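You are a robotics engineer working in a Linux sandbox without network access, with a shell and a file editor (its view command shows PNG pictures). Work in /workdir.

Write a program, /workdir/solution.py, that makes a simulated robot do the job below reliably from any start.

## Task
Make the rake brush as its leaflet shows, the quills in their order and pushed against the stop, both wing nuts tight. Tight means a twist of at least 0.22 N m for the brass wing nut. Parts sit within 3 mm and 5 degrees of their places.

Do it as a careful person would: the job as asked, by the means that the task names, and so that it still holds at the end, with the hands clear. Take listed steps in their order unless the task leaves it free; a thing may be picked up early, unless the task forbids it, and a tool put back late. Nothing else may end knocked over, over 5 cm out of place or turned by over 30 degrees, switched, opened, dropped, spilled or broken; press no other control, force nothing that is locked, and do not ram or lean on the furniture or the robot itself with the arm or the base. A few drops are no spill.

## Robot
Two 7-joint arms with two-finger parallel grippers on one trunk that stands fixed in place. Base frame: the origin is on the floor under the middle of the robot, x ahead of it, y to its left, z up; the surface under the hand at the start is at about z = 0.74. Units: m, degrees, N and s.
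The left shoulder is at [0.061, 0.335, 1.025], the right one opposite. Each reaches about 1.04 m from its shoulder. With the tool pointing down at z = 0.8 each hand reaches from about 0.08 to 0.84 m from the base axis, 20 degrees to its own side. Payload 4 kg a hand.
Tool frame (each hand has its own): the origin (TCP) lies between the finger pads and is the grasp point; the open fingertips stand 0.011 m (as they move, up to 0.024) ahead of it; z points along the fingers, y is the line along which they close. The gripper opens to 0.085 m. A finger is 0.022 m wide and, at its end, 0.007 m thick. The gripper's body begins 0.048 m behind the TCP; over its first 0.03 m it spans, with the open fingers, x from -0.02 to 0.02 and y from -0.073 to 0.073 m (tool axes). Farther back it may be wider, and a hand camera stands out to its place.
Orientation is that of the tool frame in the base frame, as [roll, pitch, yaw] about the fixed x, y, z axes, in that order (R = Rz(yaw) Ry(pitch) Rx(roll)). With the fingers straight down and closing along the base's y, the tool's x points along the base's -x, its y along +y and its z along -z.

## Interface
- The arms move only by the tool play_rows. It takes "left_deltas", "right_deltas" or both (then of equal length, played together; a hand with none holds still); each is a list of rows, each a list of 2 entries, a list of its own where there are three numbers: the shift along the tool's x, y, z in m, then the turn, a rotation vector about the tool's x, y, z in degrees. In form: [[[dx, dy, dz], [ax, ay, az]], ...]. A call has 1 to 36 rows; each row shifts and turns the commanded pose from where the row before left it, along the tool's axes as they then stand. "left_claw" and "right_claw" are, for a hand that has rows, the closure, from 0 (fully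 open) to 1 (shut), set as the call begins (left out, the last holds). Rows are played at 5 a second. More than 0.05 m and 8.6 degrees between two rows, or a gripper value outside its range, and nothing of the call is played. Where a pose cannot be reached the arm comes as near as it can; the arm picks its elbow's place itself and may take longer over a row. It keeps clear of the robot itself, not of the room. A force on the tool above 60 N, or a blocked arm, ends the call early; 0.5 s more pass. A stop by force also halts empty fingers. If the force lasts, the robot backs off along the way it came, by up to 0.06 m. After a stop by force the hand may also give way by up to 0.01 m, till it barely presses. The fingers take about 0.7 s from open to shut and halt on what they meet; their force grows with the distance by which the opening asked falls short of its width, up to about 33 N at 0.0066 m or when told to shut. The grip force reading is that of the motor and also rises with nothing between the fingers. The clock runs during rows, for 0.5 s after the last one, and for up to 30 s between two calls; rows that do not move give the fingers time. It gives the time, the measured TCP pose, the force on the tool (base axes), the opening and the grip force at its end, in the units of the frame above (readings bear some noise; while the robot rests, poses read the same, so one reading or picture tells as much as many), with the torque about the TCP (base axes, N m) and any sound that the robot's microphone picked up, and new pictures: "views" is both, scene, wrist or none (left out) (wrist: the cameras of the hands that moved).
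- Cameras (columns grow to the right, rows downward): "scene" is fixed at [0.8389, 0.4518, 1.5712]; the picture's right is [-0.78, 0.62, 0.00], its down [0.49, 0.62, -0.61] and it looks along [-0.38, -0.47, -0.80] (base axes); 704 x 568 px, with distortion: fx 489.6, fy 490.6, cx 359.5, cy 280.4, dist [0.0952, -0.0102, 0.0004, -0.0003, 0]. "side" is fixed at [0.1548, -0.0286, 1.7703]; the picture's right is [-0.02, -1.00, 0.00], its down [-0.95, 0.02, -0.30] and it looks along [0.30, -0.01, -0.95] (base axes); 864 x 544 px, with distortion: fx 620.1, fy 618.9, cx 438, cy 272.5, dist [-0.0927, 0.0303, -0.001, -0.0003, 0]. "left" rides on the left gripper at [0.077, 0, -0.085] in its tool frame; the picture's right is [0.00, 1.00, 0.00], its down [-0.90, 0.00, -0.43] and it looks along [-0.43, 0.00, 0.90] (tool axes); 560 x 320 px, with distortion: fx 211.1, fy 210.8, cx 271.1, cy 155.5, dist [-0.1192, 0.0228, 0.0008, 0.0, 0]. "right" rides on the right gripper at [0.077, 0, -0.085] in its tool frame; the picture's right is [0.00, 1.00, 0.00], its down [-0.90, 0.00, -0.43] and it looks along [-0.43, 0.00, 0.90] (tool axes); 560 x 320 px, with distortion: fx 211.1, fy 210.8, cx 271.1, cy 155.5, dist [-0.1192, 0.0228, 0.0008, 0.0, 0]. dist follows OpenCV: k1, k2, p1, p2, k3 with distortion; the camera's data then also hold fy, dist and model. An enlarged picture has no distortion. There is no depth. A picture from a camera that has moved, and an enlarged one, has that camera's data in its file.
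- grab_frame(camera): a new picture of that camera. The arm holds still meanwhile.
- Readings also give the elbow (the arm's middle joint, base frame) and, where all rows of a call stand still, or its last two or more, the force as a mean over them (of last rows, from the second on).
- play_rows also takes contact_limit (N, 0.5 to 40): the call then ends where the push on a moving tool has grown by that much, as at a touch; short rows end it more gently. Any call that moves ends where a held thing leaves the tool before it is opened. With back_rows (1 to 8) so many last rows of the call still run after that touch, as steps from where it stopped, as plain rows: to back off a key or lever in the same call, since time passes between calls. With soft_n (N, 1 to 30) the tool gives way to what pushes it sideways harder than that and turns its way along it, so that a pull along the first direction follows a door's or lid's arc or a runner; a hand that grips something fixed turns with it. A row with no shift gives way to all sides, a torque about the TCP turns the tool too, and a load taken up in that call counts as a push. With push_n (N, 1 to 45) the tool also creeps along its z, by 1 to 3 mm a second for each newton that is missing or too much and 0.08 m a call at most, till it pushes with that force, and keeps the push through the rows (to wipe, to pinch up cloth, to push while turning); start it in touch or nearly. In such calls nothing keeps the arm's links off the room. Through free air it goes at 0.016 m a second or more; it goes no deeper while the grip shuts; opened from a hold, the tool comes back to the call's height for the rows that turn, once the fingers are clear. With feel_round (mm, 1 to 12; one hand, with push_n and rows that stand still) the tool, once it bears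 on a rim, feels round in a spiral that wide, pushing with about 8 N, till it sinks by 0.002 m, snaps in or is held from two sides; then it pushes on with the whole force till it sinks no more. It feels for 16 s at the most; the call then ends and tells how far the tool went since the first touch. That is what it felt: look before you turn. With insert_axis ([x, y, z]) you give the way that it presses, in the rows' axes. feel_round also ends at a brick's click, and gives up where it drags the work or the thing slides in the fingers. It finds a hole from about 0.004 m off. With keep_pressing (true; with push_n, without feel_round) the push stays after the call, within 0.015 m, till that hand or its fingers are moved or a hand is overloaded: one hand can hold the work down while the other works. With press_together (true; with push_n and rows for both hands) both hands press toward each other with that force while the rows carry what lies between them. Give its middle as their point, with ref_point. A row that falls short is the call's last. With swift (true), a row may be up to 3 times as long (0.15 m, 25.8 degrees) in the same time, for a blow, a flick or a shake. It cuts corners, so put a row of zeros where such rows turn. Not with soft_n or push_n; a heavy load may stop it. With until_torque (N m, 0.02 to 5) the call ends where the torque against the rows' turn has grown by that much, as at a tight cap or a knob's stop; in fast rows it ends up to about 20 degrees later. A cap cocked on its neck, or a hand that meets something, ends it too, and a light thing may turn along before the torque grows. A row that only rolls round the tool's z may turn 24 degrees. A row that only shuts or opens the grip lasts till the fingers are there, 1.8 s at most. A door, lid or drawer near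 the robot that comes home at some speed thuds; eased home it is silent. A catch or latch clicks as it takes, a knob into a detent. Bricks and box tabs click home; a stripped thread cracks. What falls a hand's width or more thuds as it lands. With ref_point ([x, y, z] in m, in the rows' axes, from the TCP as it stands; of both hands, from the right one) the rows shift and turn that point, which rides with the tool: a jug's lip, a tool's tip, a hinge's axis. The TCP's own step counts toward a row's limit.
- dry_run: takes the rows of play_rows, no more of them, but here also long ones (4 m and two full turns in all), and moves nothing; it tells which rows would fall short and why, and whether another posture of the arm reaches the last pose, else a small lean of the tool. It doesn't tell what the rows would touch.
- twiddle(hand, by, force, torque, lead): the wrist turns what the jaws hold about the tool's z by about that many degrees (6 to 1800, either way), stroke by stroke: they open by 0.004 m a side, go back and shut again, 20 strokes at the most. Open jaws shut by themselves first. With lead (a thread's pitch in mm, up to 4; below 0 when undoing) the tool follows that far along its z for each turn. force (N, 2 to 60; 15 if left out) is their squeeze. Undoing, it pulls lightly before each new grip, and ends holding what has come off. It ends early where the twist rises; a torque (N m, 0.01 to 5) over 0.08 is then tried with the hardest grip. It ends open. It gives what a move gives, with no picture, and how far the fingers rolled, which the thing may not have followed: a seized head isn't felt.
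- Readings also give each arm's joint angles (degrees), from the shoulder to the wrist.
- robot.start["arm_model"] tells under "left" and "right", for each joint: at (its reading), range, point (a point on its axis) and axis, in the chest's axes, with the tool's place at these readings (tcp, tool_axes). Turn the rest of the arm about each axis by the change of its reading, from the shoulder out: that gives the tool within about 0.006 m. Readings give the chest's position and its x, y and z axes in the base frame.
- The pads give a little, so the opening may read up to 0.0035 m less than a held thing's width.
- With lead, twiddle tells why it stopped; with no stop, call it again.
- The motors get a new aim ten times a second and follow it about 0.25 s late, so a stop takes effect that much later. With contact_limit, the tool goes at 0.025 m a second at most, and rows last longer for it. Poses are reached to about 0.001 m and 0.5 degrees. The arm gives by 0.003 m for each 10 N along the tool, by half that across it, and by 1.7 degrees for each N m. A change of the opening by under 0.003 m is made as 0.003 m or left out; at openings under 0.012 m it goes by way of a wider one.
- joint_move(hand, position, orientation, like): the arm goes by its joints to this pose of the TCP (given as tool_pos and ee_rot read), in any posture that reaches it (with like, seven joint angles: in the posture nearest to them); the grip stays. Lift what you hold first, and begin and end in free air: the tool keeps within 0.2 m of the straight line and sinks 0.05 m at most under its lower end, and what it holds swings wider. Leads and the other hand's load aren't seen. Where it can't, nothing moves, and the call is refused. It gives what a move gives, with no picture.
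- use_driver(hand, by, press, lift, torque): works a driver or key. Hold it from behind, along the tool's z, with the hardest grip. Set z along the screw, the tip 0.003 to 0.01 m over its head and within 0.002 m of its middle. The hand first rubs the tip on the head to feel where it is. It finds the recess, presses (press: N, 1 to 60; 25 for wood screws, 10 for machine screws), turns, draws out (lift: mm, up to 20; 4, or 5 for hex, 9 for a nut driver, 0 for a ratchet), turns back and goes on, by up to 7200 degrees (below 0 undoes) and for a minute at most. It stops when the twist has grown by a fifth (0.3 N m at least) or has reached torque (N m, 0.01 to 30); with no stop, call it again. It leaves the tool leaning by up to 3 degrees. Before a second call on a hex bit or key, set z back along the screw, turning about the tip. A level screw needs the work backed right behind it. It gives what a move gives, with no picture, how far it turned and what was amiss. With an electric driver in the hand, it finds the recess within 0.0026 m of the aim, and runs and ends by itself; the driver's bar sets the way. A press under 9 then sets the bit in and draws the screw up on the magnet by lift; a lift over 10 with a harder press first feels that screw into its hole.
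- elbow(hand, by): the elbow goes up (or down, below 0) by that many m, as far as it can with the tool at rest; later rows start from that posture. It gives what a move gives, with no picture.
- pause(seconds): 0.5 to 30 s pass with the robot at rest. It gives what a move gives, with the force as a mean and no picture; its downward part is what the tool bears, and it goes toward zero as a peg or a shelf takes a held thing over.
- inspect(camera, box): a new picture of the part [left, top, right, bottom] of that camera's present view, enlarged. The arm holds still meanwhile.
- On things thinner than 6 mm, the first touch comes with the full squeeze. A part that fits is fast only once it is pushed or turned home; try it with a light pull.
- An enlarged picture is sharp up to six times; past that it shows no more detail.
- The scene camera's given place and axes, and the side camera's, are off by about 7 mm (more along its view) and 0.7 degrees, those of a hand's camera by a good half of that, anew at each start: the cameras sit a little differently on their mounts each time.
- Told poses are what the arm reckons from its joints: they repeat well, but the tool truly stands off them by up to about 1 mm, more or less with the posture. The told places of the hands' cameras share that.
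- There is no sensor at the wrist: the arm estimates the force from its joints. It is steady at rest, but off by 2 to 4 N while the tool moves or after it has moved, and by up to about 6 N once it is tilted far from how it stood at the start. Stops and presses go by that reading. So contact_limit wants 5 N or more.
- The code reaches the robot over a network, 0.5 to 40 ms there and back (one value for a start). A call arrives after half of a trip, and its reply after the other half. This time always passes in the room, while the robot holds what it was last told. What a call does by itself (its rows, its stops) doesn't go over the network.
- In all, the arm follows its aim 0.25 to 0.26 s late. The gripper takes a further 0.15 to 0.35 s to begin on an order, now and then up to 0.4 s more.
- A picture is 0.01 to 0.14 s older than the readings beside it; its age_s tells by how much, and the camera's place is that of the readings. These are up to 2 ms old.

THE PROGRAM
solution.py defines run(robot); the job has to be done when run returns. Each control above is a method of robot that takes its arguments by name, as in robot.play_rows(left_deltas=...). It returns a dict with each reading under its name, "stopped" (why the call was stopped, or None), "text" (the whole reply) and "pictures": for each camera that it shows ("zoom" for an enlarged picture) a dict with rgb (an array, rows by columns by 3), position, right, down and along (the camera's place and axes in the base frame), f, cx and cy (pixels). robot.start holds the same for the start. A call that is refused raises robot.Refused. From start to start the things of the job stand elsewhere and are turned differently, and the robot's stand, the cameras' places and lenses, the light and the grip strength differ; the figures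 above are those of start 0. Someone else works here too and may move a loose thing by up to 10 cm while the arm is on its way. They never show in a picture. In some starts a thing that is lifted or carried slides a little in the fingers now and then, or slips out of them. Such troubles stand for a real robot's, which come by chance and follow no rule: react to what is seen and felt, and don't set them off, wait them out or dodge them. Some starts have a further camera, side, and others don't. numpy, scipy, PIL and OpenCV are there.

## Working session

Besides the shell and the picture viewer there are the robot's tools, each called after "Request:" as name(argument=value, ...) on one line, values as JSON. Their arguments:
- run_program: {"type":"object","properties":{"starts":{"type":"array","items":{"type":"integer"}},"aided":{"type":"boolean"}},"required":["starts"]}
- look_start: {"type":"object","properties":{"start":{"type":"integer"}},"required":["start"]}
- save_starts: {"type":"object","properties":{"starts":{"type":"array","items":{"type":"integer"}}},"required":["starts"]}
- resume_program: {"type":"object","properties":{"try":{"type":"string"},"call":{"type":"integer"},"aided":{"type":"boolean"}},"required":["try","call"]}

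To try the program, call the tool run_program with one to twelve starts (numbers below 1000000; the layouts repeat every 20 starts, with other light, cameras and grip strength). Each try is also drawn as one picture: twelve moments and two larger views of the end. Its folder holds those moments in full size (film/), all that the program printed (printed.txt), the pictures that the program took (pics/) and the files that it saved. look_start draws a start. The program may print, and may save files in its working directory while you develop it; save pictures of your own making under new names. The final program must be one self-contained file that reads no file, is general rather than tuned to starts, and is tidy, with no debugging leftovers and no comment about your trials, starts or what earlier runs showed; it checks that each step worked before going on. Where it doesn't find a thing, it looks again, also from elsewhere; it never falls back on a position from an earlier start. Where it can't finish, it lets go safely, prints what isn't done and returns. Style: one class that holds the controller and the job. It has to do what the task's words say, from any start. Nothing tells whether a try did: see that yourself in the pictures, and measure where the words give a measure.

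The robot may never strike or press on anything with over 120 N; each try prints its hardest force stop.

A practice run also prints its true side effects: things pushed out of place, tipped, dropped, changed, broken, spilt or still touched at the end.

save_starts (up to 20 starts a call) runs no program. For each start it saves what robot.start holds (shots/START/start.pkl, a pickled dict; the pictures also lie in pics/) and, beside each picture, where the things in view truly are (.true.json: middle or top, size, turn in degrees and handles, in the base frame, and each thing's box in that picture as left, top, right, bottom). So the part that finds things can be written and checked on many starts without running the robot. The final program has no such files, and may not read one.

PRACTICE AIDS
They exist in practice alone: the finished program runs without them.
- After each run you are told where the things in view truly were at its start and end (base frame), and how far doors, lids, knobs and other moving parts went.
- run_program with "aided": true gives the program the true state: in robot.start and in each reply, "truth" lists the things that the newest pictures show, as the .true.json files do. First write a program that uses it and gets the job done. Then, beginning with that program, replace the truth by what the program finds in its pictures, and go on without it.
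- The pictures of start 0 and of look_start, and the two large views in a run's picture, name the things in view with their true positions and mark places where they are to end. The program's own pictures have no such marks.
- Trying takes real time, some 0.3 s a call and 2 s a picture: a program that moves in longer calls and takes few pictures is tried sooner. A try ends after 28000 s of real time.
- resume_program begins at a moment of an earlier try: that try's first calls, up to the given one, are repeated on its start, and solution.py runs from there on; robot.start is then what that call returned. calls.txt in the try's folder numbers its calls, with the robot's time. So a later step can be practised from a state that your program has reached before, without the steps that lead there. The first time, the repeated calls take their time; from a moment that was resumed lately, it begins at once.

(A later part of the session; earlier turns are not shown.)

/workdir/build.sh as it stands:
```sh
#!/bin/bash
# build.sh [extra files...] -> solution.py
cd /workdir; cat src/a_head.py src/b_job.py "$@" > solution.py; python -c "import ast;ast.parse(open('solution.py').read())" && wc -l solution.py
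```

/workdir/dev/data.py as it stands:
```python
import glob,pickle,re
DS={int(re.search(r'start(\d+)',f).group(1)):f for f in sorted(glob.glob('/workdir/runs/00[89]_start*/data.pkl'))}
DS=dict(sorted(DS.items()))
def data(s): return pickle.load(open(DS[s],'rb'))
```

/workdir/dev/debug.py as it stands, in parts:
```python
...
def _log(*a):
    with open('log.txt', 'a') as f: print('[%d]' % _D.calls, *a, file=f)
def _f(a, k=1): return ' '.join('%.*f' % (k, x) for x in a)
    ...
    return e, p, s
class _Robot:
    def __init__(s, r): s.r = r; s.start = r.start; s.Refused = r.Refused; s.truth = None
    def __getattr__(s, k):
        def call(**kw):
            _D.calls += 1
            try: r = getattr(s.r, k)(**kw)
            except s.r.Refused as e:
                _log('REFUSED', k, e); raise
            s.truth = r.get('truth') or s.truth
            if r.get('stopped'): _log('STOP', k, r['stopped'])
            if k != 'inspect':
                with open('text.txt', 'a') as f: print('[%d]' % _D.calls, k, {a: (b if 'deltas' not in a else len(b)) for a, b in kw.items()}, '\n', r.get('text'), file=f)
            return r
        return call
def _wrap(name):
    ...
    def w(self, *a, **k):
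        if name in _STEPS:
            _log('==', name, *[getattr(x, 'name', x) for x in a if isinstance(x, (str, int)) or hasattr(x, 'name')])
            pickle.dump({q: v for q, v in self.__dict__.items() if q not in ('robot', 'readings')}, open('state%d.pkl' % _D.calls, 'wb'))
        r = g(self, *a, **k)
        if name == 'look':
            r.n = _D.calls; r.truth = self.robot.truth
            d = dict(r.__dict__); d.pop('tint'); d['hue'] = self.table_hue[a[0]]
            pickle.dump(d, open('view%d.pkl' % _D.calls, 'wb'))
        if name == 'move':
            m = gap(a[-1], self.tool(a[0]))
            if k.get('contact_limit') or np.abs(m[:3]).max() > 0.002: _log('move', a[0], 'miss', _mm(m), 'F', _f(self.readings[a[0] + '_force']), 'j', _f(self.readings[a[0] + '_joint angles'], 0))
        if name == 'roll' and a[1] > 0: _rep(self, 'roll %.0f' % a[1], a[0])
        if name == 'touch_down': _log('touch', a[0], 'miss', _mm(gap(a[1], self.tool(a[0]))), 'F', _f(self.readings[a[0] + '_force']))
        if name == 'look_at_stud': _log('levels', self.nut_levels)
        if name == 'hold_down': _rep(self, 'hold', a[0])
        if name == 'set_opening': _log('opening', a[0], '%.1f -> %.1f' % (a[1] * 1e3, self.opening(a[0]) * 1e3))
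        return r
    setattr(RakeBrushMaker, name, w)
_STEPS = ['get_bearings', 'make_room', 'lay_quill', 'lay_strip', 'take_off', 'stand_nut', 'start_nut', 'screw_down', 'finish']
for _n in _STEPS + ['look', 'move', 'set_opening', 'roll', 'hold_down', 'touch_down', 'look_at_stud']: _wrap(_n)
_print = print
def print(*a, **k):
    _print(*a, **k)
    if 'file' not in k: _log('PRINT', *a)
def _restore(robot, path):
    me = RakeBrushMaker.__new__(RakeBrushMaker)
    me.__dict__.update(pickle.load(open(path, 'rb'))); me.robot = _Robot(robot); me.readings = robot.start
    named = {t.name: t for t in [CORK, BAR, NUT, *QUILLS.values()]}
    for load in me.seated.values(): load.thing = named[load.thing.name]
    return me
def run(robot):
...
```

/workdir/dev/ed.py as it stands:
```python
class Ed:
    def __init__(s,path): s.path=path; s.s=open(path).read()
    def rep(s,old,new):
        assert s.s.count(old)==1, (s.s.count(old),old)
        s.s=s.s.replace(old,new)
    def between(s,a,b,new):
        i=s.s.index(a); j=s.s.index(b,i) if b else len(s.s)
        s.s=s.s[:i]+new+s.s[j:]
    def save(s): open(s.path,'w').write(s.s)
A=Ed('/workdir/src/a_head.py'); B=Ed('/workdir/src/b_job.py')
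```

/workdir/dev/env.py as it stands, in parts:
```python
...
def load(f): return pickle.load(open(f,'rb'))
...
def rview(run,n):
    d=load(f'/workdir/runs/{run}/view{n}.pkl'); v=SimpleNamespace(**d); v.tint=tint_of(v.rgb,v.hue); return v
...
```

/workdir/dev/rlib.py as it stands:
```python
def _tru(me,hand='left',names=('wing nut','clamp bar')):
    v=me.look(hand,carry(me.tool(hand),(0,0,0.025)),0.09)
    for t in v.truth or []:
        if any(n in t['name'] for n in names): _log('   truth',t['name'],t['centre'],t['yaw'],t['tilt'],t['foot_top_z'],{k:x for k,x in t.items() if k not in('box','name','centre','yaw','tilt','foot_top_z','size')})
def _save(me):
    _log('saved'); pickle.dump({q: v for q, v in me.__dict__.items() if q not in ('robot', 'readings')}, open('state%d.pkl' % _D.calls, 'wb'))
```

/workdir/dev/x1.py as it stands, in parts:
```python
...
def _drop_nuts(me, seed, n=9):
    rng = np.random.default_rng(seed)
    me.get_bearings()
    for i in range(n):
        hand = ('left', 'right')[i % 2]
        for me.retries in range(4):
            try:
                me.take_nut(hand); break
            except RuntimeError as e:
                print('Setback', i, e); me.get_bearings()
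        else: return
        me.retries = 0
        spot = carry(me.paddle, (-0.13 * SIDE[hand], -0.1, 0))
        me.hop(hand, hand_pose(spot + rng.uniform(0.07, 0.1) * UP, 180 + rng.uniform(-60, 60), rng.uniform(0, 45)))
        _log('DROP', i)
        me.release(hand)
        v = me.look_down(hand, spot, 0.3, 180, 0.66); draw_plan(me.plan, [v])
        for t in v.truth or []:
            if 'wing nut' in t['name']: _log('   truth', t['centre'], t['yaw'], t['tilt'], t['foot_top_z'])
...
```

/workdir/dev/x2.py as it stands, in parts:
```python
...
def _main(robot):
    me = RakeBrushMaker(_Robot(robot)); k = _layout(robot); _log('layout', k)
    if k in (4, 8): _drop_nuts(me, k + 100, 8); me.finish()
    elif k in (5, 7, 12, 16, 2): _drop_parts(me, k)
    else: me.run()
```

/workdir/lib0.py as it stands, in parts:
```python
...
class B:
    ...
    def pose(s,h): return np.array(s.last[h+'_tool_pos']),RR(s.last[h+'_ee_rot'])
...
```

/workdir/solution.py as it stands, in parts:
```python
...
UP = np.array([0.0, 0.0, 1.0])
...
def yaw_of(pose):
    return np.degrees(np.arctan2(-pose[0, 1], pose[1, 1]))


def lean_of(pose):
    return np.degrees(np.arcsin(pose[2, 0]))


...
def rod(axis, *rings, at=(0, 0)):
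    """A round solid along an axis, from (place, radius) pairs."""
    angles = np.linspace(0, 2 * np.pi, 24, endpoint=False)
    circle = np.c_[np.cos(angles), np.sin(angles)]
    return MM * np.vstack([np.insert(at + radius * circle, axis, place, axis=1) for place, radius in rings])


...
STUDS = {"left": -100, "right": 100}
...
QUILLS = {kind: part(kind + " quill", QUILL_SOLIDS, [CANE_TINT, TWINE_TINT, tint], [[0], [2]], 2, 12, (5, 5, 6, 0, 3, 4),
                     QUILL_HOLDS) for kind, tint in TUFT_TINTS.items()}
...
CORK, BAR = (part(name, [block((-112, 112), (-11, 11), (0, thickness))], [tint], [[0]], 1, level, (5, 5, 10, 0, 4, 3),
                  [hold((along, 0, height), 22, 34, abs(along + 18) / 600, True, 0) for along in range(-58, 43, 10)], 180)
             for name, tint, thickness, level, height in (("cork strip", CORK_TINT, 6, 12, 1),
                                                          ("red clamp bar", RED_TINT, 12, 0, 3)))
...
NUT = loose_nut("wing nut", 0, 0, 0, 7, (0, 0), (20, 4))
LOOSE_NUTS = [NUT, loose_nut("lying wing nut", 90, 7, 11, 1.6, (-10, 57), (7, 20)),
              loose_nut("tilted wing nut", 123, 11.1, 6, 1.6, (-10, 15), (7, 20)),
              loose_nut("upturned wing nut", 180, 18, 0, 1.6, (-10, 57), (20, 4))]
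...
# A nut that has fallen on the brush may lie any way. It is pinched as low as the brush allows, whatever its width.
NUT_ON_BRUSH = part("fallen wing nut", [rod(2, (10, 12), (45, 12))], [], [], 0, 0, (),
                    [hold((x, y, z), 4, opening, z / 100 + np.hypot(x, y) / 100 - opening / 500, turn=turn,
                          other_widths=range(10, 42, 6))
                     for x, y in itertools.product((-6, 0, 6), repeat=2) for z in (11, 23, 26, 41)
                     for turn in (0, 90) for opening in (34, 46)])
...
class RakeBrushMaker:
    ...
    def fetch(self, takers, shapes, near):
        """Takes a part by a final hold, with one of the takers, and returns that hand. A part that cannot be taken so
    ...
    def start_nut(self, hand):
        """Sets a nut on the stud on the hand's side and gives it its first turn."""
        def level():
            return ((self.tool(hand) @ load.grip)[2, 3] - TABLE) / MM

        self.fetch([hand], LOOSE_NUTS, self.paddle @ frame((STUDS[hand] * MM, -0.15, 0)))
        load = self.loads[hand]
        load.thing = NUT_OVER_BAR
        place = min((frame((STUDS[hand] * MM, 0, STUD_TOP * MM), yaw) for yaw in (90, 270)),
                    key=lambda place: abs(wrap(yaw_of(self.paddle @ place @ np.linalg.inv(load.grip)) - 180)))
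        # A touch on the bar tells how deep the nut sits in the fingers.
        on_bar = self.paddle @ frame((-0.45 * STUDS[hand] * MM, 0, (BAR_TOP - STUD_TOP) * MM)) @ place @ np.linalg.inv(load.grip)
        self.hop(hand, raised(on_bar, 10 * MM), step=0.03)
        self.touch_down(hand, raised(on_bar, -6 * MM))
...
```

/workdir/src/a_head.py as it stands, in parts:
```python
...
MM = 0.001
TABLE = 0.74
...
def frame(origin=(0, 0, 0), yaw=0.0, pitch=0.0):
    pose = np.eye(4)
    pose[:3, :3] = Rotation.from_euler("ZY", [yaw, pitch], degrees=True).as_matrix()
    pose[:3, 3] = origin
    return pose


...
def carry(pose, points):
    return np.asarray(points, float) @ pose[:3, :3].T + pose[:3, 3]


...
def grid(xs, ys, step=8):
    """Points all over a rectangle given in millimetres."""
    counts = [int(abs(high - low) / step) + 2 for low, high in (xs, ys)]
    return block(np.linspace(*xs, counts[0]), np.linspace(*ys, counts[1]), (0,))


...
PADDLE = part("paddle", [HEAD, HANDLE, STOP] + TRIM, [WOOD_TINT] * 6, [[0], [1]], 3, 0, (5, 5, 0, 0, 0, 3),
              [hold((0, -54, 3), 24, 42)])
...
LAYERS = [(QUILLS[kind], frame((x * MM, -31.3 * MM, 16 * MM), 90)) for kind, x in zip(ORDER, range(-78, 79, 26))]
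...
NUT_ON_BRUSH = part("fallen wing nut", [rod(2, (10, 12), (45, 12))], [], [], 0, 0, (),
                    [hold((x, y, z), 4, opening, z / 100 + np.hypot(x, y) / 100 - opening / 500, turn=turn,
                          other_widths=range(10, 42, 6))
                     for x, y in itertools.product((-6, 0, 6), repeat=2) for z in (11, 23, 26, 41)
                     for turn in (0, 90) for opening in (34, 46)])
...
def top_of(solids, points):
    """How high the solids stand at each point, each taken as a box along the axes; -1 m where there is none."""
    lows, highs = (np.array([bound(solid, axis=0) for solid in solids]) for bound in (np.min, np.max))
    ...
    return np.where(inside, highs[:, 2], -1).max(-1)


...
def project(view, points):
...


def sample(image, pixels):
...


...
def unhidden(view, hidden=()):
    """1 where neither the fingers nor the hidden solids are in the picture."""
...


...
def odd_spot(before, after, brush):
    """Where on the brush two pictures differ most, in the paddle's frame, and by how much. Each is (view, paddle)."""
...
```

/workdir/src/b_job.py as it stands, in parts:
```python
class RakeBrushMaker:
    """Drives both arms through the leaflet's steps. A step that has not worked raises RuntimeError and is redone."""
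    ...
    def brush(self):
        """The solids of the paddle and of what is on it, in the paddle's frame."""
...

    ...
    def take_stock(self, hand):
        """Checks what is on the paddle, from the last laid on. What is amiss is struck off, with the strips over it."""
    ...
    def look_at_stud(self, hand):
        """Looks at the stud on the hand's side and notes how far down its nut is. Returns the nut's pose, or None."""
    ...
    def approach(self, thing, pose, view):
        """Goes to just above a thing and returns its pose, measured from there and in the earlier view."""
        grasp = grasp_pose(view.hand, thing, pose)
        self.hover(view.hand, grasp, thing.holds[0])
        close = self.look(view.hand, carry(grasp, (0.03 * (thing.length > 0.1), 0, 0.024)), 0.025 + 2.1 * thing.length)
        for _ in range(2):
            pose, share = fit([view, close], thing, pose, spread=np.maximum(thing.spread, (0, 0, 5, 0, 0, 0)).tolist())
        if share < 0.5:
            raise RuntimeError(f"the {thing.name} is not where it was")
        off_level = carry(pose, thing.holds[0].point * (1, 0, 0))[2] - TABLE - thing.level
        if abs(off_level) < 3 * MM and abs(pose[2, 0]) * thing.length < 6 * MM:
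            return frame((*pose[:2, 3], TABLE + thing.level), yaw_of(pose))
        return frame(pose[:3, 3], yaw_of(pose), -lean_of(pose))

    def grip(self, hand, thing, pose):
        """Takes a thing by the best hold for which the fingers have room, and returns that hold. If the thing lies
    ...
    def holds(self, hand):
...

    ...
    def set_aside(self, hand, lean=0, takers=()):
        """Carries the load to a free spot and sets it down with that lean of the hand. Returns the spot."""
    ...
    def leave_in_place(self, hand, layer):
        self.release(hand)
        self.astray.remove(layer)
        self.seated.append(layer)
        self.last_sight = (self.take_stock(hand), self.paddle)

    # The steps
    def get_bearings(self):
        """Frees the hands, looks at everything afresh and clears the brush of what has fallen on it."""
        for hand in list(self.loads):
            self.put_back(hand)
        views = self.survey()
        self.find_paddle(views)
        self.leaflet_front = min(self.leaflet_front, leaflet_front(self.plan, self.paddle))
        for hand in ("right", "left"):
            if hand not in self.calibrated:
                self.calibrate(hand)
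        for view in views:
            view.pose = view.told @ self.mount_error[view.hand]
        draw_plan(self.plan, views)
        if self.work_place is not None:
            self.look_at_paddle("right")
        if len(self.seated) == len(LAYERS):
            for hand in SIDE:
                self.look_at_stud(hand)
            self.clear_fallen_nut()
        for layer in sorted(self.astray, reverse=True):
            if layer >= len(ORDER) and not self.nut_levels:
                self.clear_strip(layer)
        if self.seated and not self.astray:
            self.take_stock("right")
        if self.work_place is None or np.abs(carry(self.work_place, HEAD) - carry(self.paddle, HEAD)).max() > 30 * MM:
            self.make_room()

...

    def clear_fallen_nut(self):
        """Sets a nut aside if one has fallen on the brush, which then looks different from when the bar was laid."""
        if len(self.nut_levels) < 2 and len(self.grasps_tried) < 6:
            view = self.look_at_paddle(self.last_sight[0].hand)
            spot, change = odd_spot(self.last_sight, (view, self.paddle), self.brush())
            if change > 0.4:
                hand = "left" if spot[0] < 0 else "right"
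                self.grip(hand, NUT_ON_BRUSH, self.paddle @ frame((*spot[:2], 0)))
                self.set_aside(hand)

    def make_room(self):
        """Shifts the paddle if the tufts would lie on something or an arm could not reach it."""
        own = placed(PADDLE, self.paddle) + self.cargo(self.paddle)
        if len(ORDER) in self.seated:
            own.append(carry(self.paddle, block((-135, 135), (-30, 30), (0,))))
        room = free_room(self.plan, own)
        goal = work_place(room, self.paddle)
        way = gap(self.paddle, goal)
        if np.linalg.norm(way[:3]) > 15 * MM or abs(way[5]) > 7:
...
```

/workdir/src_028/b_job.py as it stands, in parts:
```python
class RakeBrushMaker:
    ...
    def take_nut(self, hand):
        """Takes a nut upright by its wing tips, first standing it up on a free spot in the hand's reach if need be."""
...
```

```bash
cd /workdir && cat dev/t23.py | head -50; grep -n "==\|PRINT\|DROP" runs/028_start5/log.txt | sed -n 1,80p | cut -c1-120; grep "paddle views" runs/028_start5/log.txt | tail -25 | cut -c1-140
```

```text
# replays approach + grip decisions on saved runs
exec(open('/workdir/dev/env.py').read()); exec(open('/workdir/src/b_job.py').read())
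from multiprocessing import Pool
NAMED={t.name:t for t in [CORK,BAR,*LOOSE_NUTS,*QUILLS.values()]}
def cases(run):
    st=sorted(int(re.search(r'state(\d+)',f).group(1)) for f in glob.glob(f'runs/{run}/state*.pkl'))
    return [(run,max(s for s in st if s<=ns[0]),ns,name,guess) for ns,name,guess,a,k,pose,share in load(f'runs/{run}/fits.pkl') if len(ns)==2 and name in NAMED]
class Done(Exception): pass
def one(c):
    run,s,ns,name,guess=c
    me=RakeBrushMaker.__new__(RakeBrushMaker); me.__dict__.update(load(f'runs/{run}/state{s}.pkl'))
    me.seated=list(me.seated); me.grasps_tried=[]; me.drags=0; me.astray=set(); me.loads={}
    for n,v in rviews(run).items() if 0 else [(n,rview(run,n)) for n in range(s+1,ns[0]+1) if os.path.exists(f'runs/{run}/view{n}.pkl')]:
        if v.opening>0.08: draw_plan(me.plan,[v])
    v,close=[rview(run,n) for n in ns]; thing=NAMED[name]; out={}
    me.hop=lambda *a,**k:None; me.look=lambda *a:close
    def take(hand,thing,pose,grasp,hold): out.update(grasp=grasp)
    me.take=take; me.drag=lambda *a:out.update(drag=1)
    try: pose=me.approach(thing,guess,v)
    except RuntimeError as e: return (c[:4],None,None,None,str(e))
    t=time.time(); h=me.grip(v.hand,thing,pose)
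    return (c[:4],pose,out.get('grasp'),h, 'std' if h is thing.holds[0] else 'DRAG' if h is None else 'pt %s open %.0f turn %d %s'%(np.round(h.point*1e3,1),h.opening*1e3,h.turn,'final' if h.final else ''))
if __name__=='__main__':
    runs=[os.path.basename(r) for p in sys.argv[1:] for r in sorted(glob.glob('runs/'+p))]
    C=[c for r in runs for c in cases(r)]
    R=Pool(8).map(one,C)
    pickle.dump(R,open('v/choices.pkl','wb'))
    print(len(R),'std',sum(r[4]=='std' for r in R))
    last=None
    for c,pose,g,h,t in R:
        snapped=pose is not None and abs(pose[2,3]-TABLE-NAMED[c[3]].level)<1e-9
        key=(c[0],c[3],t)
        if (t!='std' or not snapped) and key!=last: print(c[0],c[2],c[3],'' if pose is None else 'z %.1f lean %.1f'%((pose[2,3]-TABLE)*1e3,lean_of(pose)),t)
        last=key
2:[0] == get_bearings
8:[28] == make_room
14:[44] == lay_quill 0
19:[51] DROP pine quill row 4 of 14 at 125.6 25.0 89.6
22:[55] PRINT Setback: dropped on purpose
23:[55] == get_bearings
29:[68] == lay_quill 0
41:[82] == lay_quill 1
46:[89] DROP flax quill row 12 of 14 at -53.0 12.3 90.1
49:[93] PRINT Setback: dropped on purpose
50:[93] == get_bearings
58:[108] == lay_quill 1
71:[122] == lay_quill 2
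85:[136] == lay_quill 3
100:[150] == lay_quill 4
117:[164] == lay_quill 5
135:[178] == lay_quill 6
153:[192] == lay_strip 7
158:[201] DROP cork strip row 6 of 18 at -142.2 -68.3 90.0
161:[205] PRINT Setback: dropped on purpose
162:[205] == get_bearings
176:[218] == lay_strip 7
197:[235] == lay_strip 8
202:[242] DROP red clamp bar row 5 of 15 at -216.3 -90.2 89.8
205:[246] PRINT Setback: dropped on purpose
206:[246] == get_bearings
219:[259] == lay_strip 8
240:[276] == start_nut left
248:[282] == stand_nut left 57
257:[296] DROP wing nut row 5 of 13 at -71.6 -105.8 90.2
260:[300] PRINT Setback: dropped on purpose
261:[300] == get_bearings
293:[321] == start_nut left
322:[342] == start_nut right
330:[350] == stand_nut right 57
339:[364] DROP wing nut row 19 of 19 at 55.0 0.3 79.5
342:[368] PRINT Setback: dropped on purpose
343:[368] == get_bearings
374:[391] == start_nut right
384:[401] PRINT Setback: the wing nut is not to be seen
385:[401] == get_bearings
415:[422] == start_nut right
424:[438] PRINT Setback: the wing nut is not to be seen
425:[438] == get_bearings
455:[459] == start_nut right
470:[481] PRINT Setback: the wing nut is not to be seen
471:[481] == get_bearings
501:[502] == start_nut right
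512:[520] PRINT Setback: the wing nut is not to be seen
513:[520] == get_bearings
545:[541] == start_nut right
551:[551] PRINT Setback: the left hand fell short of its aim
552:[551] == get_bearings
584:[570] == start_nut right
597:[599] PRINT Setback: the wing nut is not to be seen
598:[599] == get_bearings
629:[620] == start_nut right
643:[646] PRINT Setback: the wing nut is not to be seen
644:[646] == finish
645:[648] PRINT Not done: tightening the left wing nut; tightening the right wing nut
[492] fit314 paddle views [490] share 0.20 d -11.4 1.5 0.9 0.0 0.0 5.0 at 442.9 -71.3 0.9 yaw 153.0 lean 0.0 roll 0.0
[492] fit315 paddle views [490] share 0.99 d -0.4 0.1 0.1 0.0 0.0 0.2 at 491.6 -50.2 0.1 yaw -108.6 lean 0.0 roll 0.0
[494] fit316 paddle views [494] share 0.99 d 0.6 -0.1 0.0 0.0 0.0 0.1 at 491.3 -50.7 0.0 yaw -108.5 lean 0.0 roll 0.0
[498] fit325 paddle views [498] share 0.99 d -2.1 0.2 0.0 0.0 0.0 0.3 at 492.2 -48.8 0.0 yaw -108.2 lean 0.0 roll 0.0
[502] fit332 paddle views [502] share 0.95 d 1.8 -0.1 0.0 0.0 0.0 -0.5 at 491.5 -50.4 0.0 yaw -108.7 lean 0.0 roll 0.0
[531] fit346 paddle views [529] share 0.98 d 1.4 2.4 -0.2 0.0 0.0 -0.6 at 491.8 -50.1 -0.2 yaw -108.6 lean 0.0 roll 0.0
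[531] fit347 paddle views [529] share 0.21 d -11.7 0.5 -0.4 0.0 0.0 5.3 at 443.7 -70.6 -0.4 yaw 153.3 lean 0.0 roll 0.0
[531] fit348 paddle views [529] share 0.22 d -5.4 5.5 -1.3 0.0 0.0 1.0 at 447.0 -0.1 -1.3 yaw -3.0 lean 0.0 roll 0.0
[531] fit349 paddle views [529] share 0.98 d -0.4 0.2 -0.1 0.0 0.0 0.1 at 491.8 -50.1 -0.1 yaw -108.6 lean 0.0 roll 0.0
[533] fit350 paddle views [533] share 0.99 d 0.8 -0.3 0.0 0.0 0.0 -0.0 at 491.3 -50.8 0.0 yaw -108.6 lean 0.0 roll 0.0
[537] fit359 paddle views [537] share 0.93 d -2.2 0.3 0.0 0.0 0.0 0.4 at 492.3 -48.8 0.0 yaw -108.1 lean 0.0 roll 0.0
[541] fit366 paddle views [541] share 0.95 d 2.1 -0.1 0.0 0.0 0.0 -0.6 at 491.6 -50.8 0.0 yaw -108.8 lean 0.0 roll 0.0
[560] fit377 paddle views [558] share 1.00 d -0.2 1.6 -0.1 0.0 0.0 -0.6 at 491.6 -50.3 -0.1 yaw -108.6 lean 0.0 roll 0.0
[560] fit378 paddle views [558] share 0.19 d -8.1 -1.4 0.0 0.0 0.0 3.3 at 439.6 -67.1 0.0 yaw 151.3 lean 0.0 roll 0.0
[560] fit379 paddle views [558] share 1.00 d -0.4 -0.2 -0.1 0.0 0.0 0.2 at 491.5 -50.3 -0.1 yaw -108.6 lean 0.0 roll 0.0
[562] fit380 paddle views [562] share 0.98 d 0.5 -0.2 0.0 0.0 0.0 0.1 at 491.3 -50.7 0.0 yaw -108.5 lean 0.0 roll 0.0
[566] fit389 paddle views [566] share 0.97 d -2.2 0.3 0.0 0.0 0.0 0.3 at 492.2 -48.8 0.0 yaw -108.2 lean 0.0 roll 0.0
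[570] fit396 paddle views [570] share 0.97 d 1.9 -0.6 0.0 0.0 0.0 -0.5 at 491.0 -50.4 0.0 yaw -108.7 lean 0.0 roll 0.0
[610] fit410 paddle views [608] share 1.00 d -0.2 2.0 -0.1 0.0 0.0 -0.6 at 492.0 -50.4 -0.1 yaw -108.6 lean 0.0 roll 0.0
[610] fit411 paddle views [608] share 0.19 d -9.0 -0.9 0.3 0.0 0.0 3.4 at 440.1 -68.0 0.3 yaw 151.4 lean 0.0 roll 0.0
[610] fit412 paddle views [608] share 0.16 d 2.1 4.9 -1.2 0.0 0.0 -1.6 at 454.4 -1.3 -1.2 yaw -5.6 lean 0.0 roll 0.0
[610] fit413 paddle views [608] share 1.00 d -0.4 0.8 -0.1 0.0 0.0 0.2 at 491.9 -50.3 -0.1 yaw -108.6 lean 0.0 roll 0.0
[612] fit414 paddle views [612] share 0.98 d 0.5 -0.5 0.0 0.0 0.0 0.1 at 491.3 -50.7 0.0 yaw -108.5 lean 0.0 roll 0.0
[616] fit423 paddle views [616] share 0.98 d -1.9 0.3 0.0 0.0 0.0 0.4 at 492.2 -49.1 0.0 yaw -108.1 lean 0.0 roll 0.0
[620] fit430 paddle views [620] share 0.93 d 1.9 -0.5 0.0 0.0 0.0 -0.6 at 491.1 -50.7 0.0 yaw -108.7 lean 0.0 roll 0.0
```

```bash
cd /workdir && cat > dev/t24.py <<'E'
# odd_spot on saved runs: bar-laid view against later straight looks at the paddle by the same hand
exec(open('/workdir/dev/env.py').read()); exec(open('/workdir/src/b_job.py').read())
for run in [os.path.basename(r) for p in sys.argv[1:] for r in sorted(glob.glob('runs/'+p))]:
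    log=open(f'runs/{run}/log.txt').read()
    m=re.search(r'\[(\d+)\] == start_nut',log)
    if not m or 'lay_strip 8' not in log: continue
    n0=int(m.group(1))
    F=[(ns[0],pose,share) for ns,name,g,a,k,pose,share in load(f'runs/{run}/fits.pkl') if name=='paddle' and ns[0]>=n0 and share>0.5]
    v0=rview(run,F[0][0]); p0=F[0][1]
    st=sorted(int(re.search(r'state(\d+)',f).group(1)) for f in glob.glob(f'runs/{run}/state*.pkl'))
    for n,p,s in F[1:]:
        v=rview(run,n)
        if v.opening<0.08 or abs(v.pose[2,3]-TABLE-0.212)>0.01: continue
        me=RakeBrushMaker.__new__(RakeBrushMaker); me.__dict__.update(load(f'runs/{run}/state{max(x for x in st if x<=n)}.pkl')); me.seated=list(me.seated)
        spot,ch=odd_spot((v0,p0),(v,p),me.brush())
        print(run,F[0][0],n,v0.hand,v.hand,'nuts',list(me.nut_levels),np.round(spot*1e3),'%.2f'%ch)
E
OMP_NUM_THREADS=1 python dev/t24.py '028_*' '027_*' '024_*' 2>&1 | cut -c1-130 | awk '{k=$1; c[k]++; if (c[k]<=4) print}'
```

```text
028_start13 181 413 left right nuts ['left', 'right'] [-78.  92.  25.] 0.76
028_start14 160 379 left right nuts ['left', 'right'] [-118.   -2.   65.] 0.34
028_start24 160 377 left right nuts ['left', 'right'] [-118.   -2.   65.] 0.63
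028_start28 195 233 left right nuts ['left'] [-78.  92.  25.] 0.59
028_start28 195 426 left right nuts ['left', 'right'] [-79.  92.  25.] 0.64
028_start5 276 313 left right nuts [] [-6. 92. 25.] 0.33
028_start5 276 383 left right nuts ['left'] [58.  3. 40.] 0.85
028_start5 276 414 left right nuts ['left'] [59.  3. 40.] 0.85
028_start5 276 451 left right nuts ['left'] [58.  3. 40.] 0.86
027_start1 174 235 left right nuts ['left'] [-118.   -0.   65.] 0.54
027_start1 174 440 left right nuts ['left', 'right'] [79. 92. 25.] 0.53
027_start12 160 388 left right nuts ['left', 'right'] [78. 92. 25.] 0.58
027_start13 160 221 left right nuts ['left'] [-78.  92.  25.] 0.60
027_start13 160 427 left right nuts ['left', 'right'] [-118.   -1.   65.] 0.68
027_start14 160 385 left right nuts ['left', 'right'] [-118.   -2.   65.] 0.34
027_start14 160 426 left right nuts ['left', 'right'] [-118.   -3.   65.] 0.33
027_start14 160 467 left right nuts ['left', 'right'] [-118.   -3.   65.] 0.35
027_start14 160 509 left right nuts ['left', 'right'] [-118.   -3.   65.] 0.35
027_start16 160 269 left right nuts ['left', 'right'] [79. 92. 25.] 0.96
027_start16 160 396 left right nuts ['left', 'right'] [78. 92. 25.] 1.04
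027_start17 174 403 left right nuts ['left', 'right'] [-118.   -2.   65.] 0.58
027_start18 208 438 left right nuts ['left', 'right'] [-118.   -2.   65.] 0.62
027_start24 160 211 left right nuts ['left'] [-118.   -2.   65.] 0.74
027_start24 160 237 left right nuts ['left'] [-118.   -2.   65.] 0.77
027_start24 160 263 left right nuts ['left'] [-118.   -2.   65.] 0.77
027_start24 160 289 left right nuts ['left'] [-118.   -2.   65.] 0.75
027_start28 173 203 left right nuts [] [-101.   -0.   48.] 0.94
027_start28 173 228 left right nuts [] [-101.   -0.   48.] 0.95
027_start28 173 282 left right nuts [] [ 69. -20.  10.] 0.82
027_start28 173 295 left right nuts [] [ 69. -20.  10.] 0.83
027_start3 177 401 left right nuts ['left', 'right'] [78. 92. 25.] 0.89
024_start21 174 198 left right nuts [] [82. 92. 25.] 0.22
024_start21 174 437 left right nuts ['left', 'right'] [-118.   -2.   65.] 0.44
024_start23 160 210 left right nuts ['left'] [-118.   -2.   65.] 0.71
024_start23 160 234 left right nuts ['left'] [-118.   -2.   65.] 0.70
024_start23 160 441 left right nuts ['left', 'right'] [-118.   -2.   65.] 0.50
024_start26 193 419 left right nuts ['left', 'right'] [118.   4.  65.] 0.68
024_start29 173 390 left right nuts ['left', 'right'] [78. 92. 25.] 0.85
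024_start30 174 254 left right nuts ['left', 'right'] [-118.   -2.   65.] 0.71
024_start30 174 424 left right nuts ['left', 'right'] [-118.   -2.   65.] 0.55
024_start31 174 390 left right nuts ['left', 'right'] [-118.   -3.   65.] 0.37
024_start35 221 445 left right nuts ['left', 'right'] [51. 92. 25.] 0.45
024_start39 160 385 left right nuts ['left', 'right'] [-118.   -1.   65.] 0.53
024_start5 199 214 left right nuts [] [ 1. 92. 25.] 0.22
024_start5 199 270 left right nuts [] [ 64. -29.  18.] 0.23
024_start5 199 326 left right nuts [] [-11.  32.  10.] 0.28
024_start5 199 568 left right nuts ['left', 'right'] [-118.   -5.   65.] 0.52
024_start7 174 402 left right nuts ['left', 'right'] [78. 92. 25.] 0.65
```

```bash
cd /workdir && cat > dev/t25.py <<'E'
exec(open('/workdir/dev/env.py').read()); exec(open('/workdir/src/b_job.py').read())
def rect(view,paddle,brush):
    points = grid((-124, 124), (-42, 104), 1).reshape(250, -1, 3)
    points[..., 2] = top_of(brush, points).clip(0)
    return sample(view.rgb, project(view, carry(paddle, points))).transpose(1,0,2)[::-1]
ims=[]
for run,a,b in [('028_start5',276,383),('028_start28',195,233),('027_start24',160,211),('027_start16',160,269),('027_start28',173,203),('027_start28',173,282)]:
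    F={ns[0]:pose for ns,name,g,aa,k,pose,share in load(f'runs/{run}/fits.pkl') if name=='paddle'}
    st=sorted(int(re.search(r'state(\d+)',f).group(1)) for f in glob.glob(f'runs/{run}/state*.pkl'))
    me=RakeBrushMaker.__new__(RakeBrushMaker); me.__dict__.update(load(f'runs/{run}/state{max(x for x in st if x<=b)}.pkl')); me.seated=list(me.seated)
    ims.append(np.hstack([rect(rview(run,n),F[n],me.brush()) for n in (a,b)]))
im=np.vstack([np.hstack(ims[i:i+2]) for i in (0,2,4)])
cv2.imwrite('v/m.png',cv2.resize(im[...,::-1],None,fx=1.3,fy=1.3))
E
python dev/t25.py
```

```text
(no output)
```

View /workdir/v/m.png

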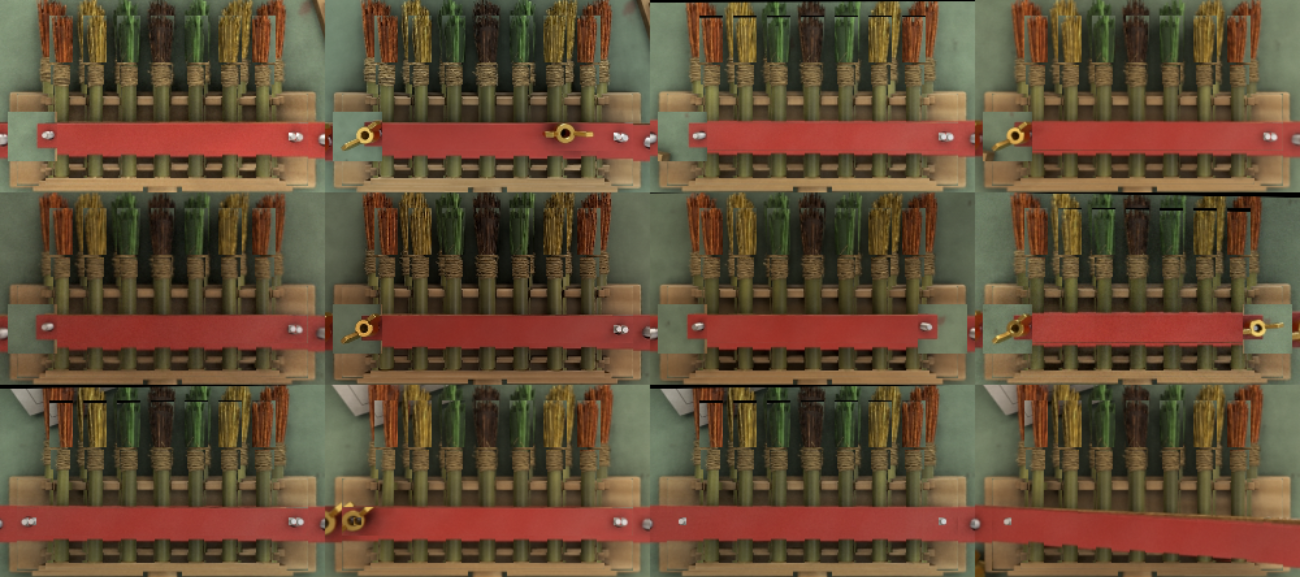

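```bash
cd /workdir && cat > /tmp/e.py <<'E'
exec(open('/workdir/dev/ed.py').read())
A.between('def odd_spot(', None, '''def odd_spot(before, after, brush):
    """Where on the brush two pictures differ most, in the paddle's frame, and by how much. Each is (view, paddle)."""
    points = grid((-124, 124), (-42, 104), 1).reshape(250, -1, 3)
    points[..., 2] = top_of(brush, points).clip(0)
    compared, pictures = (0 < points[..., 2]) & (points[..., 2] < 0.06), []
    for view, paddle in (before, after):
        pixels = project(view, carry(paddle, points))
        compared &= sample(unhidden(view), pixels) > 0.99
        pictures.append(np.log(sample(cv2.GaussianBlur(view.rgb, (0, 0), 1.5), pixels) + 10.0))
    change = pictures[1] - pictures[0]
    change = np.linalg.norm(change - np.median(change[compared], axis=0), axis=2)
    change = cv2.GaussianBlur(change * compared, (0, 0), 5)
    return points.reshape(-1, 3)[change.argmax()], change.max()
''')
A.save()
E
python /tmp/e.py; OMP_NUM_THREADS=1 python dev/t24.py '028_*' '027_*' '024_*' 2>&1 | cut -c1-130 | awk '{k=$1; c[k]++; if (c[k]<=4) print}'
```

```text
028_start13 181 413 left right nuts ['left', 'right'] [-11. -16.  10.] 0.28
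028_start14 160 379 left right nuts ['left', 'right'] [-2. 82. 25.] 0.22
028_start24 160 377 left right nuts ['left', 'right'] [-24.  65.  25.] 0.25
028_start28 195 233 left right nuts ['left'] [-47.  75.  25.] 0.16
028_start28 195 426 left right nuts ['left', 'right'] [-78.  67.  25.] 0.21
028_start5 276 313 left right nuts [] [ 39. -18.  10.] 0.29
028_start5 276 383 left right nuts ['left'] [58.  3. 40.] 0.85
028_start5 276 414 left right nuts ['left'] [59.  3. 40.] 0.85
028_start5 276 451 left right nuts ['left'] [58.  3. 40.] 0.86
027_start1 174 235 left right nuts ['left'] [ 39. -20.  10.] 0.18
027_start1 174 440 left right nuts ['left', 'right'] [-58. -22.  10.] 0.29
027_start12 160 388 left right nuts ['left', 'right'] [75. 84. 25.] 0.18
027_start13 160 221 left right nuts ['left'] [-39. -17.  10.] 0.18
027_start13 160 427 left right nuts ['left', 'right'] [ 61. -16.  10.] 0.21
027_start14 160 385 left right nuts ['left', 'right'] [-22.  66.  25.] 0.17
027_start14 160 426 left right nuts ['left', 'right'] [-84. -26.  18.] 0.17
027_start14 160 467 left right nuts ['left', 'right'] [56. 66. 25.] 0.18
027_start14 160 509 left right nuts ['left', 'right'] [-66. -25.  18.] 0.19
027_start16 160 269 left right nuts ['left', 'right'] [-39. -17.  10.] 0.37
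027_start16 160 396 left right nuts ['left', 'right'] [-39. -19.  10.] 0.30
027_start17 174 403 left right nuts ['left', 'right'] [28. 67. 25.] 0.28
027_start18 208 438 left right nuts ['left', 'right'] [ 64. -16.  10.] 0.31
027_start24 160 211 left right nuts ['left'] [76. 87. 25.] 0.18
027_start24 160 237 left right nuts ['left'] [50. 86. 25.] 0.16
027_start24 160 263 left right nuts ['left'] [ 68. -17.  10.] 0.17
027_start24 160 289 left right nuts ['left'] [74. 73. 25.] 0.16
027_start28 173 203 left right nuts [] [-99.   1.  48.] 0.93
027_start28 173 228 left right nuts [] [-99.   1.  48.] 0.94
027_start28 173 282 left right nuts [] [ 69. -20.  10.] 0.83
027_start28 173 295 left right nuts [] [ 69. -20.  10.] 0.84
027_start3 177 401 left right nuts ['left', 'right'] [ 38. -27.  18.] 0.39
024_start21 174 198 left right nuts [] [ 65. -19.  10.] 0.17
024_start21 174 437 left right nuts ['left', 'right'] [-78.  68.  25.] 0.19
024_start23 160 210 left right nuts ['left'] [ 65. -19.  10.] 0.38
024_start23 160 234 left right nuts ['left'] [-14. -28.  18.] 0.31
024_start23 160 441 left right nuts ['left', 'right'] [ 65. -20.  10.] 0.37
024_start26 193 419 left right nuts ['left', 'right'] [ 67. -17.  10.] 0.35
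024_start29 173 390 left right nuts ['left', 'right'] [-8. 13. 10.] 0.27
024_start30 174 254 left right nuts ['left', 'right'] [75. -4. 40.] 0.18
024_start30 174 424 left right nuts ['left', 'right'] [-40. -21.  10.] 0.19
024_start31 174 390 left right nuts ['left', 'right'] [ 42. -16.  10.] 0.34
024_start35 221 445 left right nuts ['left', 'right'] [-15. -20.  10.] 0.30
024_start39 160 385 left right nuts ['left', 'right'] [-2. 71. 25.] 0.14
024_start5 199 214 left right nuts [] [ 64. -18.  10.] 0.21
024_start5 199 270 left right nuts [] [ 64. -28.  18.] 0.22
024_start5 199 326 left right nuts [] [-39. -17.  10.] 0.22
024_start5 199 568 left right nuts ['left', 'right'] [-13. -17.  10.] 0.28
024_start7 174 402 left right nuts ['left', 'right'] [-57. -23.  22.] 0.23
```

```bash
cd /workdir && cat > /tmp/e.py <<'E'
exec(open('/workdir/dev/ed.py').read())
B.rep('''        off_level = carry(pose, thing.holds[0].point * (1, 0, 0))[2] - TABLE - thing.level
        if abs(off_level) < 3 * MM and abs(pose[2, 0]) * thing.length < 6 * MM:
''','''        spot = carry(pose, thing.holds[0].point * (1, 0, 0))
        on_paddle = top_of(PADDLE.solids, carry(np.linalg.inv(self.paddle), spot)) > 0
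        if abs(spot[2] - TABLE - thing.level) < 3 * MM and abs(pose[2, 0]) * thing.length < 6 * MM and not on_paddle:
''')
B.rep('''                self.look_at_stud(hand)
            self.clear_fallen_nut()
''','''                self.look_at_stud(hand)
''')
B.rep('''            self.take_stock("right")
        if self.work_place is None or''','''            view = self.take_stock(self.last_sight[0].hand)
            if len(self.seated) == len(LAYERS) and len(self.nut_levels) < 2:
                self.clear_fallen_nut(view)
        if self.work_place is None or''')
B.between('    def clear_fallen_nut(', '    def make_room', '''    def clear_fallen_nut(self, view):
        """Sets a nut aside if one has fallen on the brush, which then looks different from when the bar was laid."""
        spot, change = odd_spot(self.last_sight, (view, self.paddle), self.brush())
        if change > 0.42 and len(self.grasps_tried) < 6:
            hand = "left" if spot[0] < 0 else "right"
            self.grip(hand, NUT_ON_BRUSH, self.paddle @ frame((*spot[:2], 0)))
            self.set_aside(hand)

''')
B.rep('''        self.last_sight = (self.take_stock(hand), self.paddle)
''','''        self.last_sight = (self.take_stock(hand), self.paddle)
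''')
B.save()
E
python /tmp/e.py; grep -n "last_sight" src/b_job.py
```

```text
23:        self.last_sight = None
414:        self.last_sight = (self.take_stock(hand), self.paddle)
440:            view = self.take_stock(self.last_sight[0].hand)
456:        spot, change = odd_spot(self.last_sight, (view, self.paddle), self.brush())
```

```bash
cd /workdir && cat > /tmp/e.py <<'E'
exec(open('/workdir/dev/ed.py').read())
B.rep('''        self.last_sight = None
''','''        self.sight_without_nuts = None
''')
B.rep('''        self.last_sight = (self.take_stock(hand), self.paddle)
''','''        self.sight_without_nuts = None
        self.take_stock(hand)
''')
B.rep('''            view = self.take_stock(self.last_sight[0].hand)
            if len(self.seated) == len(LAYERS) and len(self.nut_levels) < 2:
''','''            view = self.take_stock("left")
            if self.sight_without_nuts and len(self.nut_levels) < 2:
''')
B.rep('odd_spot(self.last_sight,','odd_spot(self.sight_without_nuts,')
B.rep('''        self.fetch([hand], LOOSE_NUTS,''','''        self.sight_without_nuts = self.sight_without_nuts or (self.take_stock("left"), self.paddle)
        self.fetch([hand], LOOSE_NUTS,''')
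A.rep('[rod(2, (10, 12), (45, 12))]','[rod(2, (50, 12), (60, 12))]')
A.rep('for z in (11, 23, 26, 41)','for z in (11, 23, 26, 41, 49)')
A.save(); B.save()
D=Ed('/workdir/dev/debug.py')
D.rep("'take_off', 'stand_nut',","'set_aside', 'drag', 'clear_strip', 'clear_fallen_nut',")
D.rep('''    named = {t.name: t for t in [CORK, BAR, NUT, *QUILLS.values()]}
    for load in me.seated.values(): load.thing = named[load.thing.name]
''','')
D.rep('''        r = g(self, *a, **k)
''','''        r = g(self, *a, **k)
        if name == 'approach': _log('approach', a[0].name, 'at', _f((r[:3, 3] - TABLE * UP) * 1e3), 'yaw %.0f lean %.1f' % (yaw_of(r), lean_of(r)))
''')
D.rep('''        if name in _STEPS:
''','''        if name == 'take' and a[4] is not a[1].holds[0]: _log('HOLD', a[1].name, _f(a[4].point * 1e3), 'open %.0f turn %d' % (a[4].opening * 1e3, a[4].turn), 'final' * a[4].final)
        if name in _STEPS:
''')
D.rep("_STEPS + ['look',","_STEPS + ['approach', 'take', 'look',")
D.rep('''class _Robot:''','''_odd_spot = odd_spot
def odd_spot(*a):
    s, c = _odd_spot(*a)
    _log('odd', _f(s * 1e3), '%.2f' % c)
    return s, c
class _Robot:''')
D.save()
X=Ed('/workdir/dev/x1.py')
X.rep('me.take_nut(hand); break',"me.fetch([hand], LOOSE_NUTS, me.paddle @ frame((STUDS[hand] * MM, -0.15, 0))); break")
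X.rep("        me.retries = 0\n","        me.retries, me.drags, me.grasps_tried = 0, 0, []\n")
X.save()
E
python /tmp/e.py; ./build.sh dev/debug.py dev/rlib.py dev/x1.py dev/x2.py; python -m pyflakes solution.py 2>/dev/null | head; nproc
```

```text
1416 solution.py
2
```

```bash
cd /workdir && sed -i 's/elif k in (5, 7, 12, 16, 2)/elif k in (5, 7, 12, 16, 2, 0, 14)/' dev/x2.py && ./build.sh dev/debug.py dev/rlib.py dev/x1.py dev/x2.py && rm -rf src_029 && cp -r src src_029
```

```text
1416 solution.py
```

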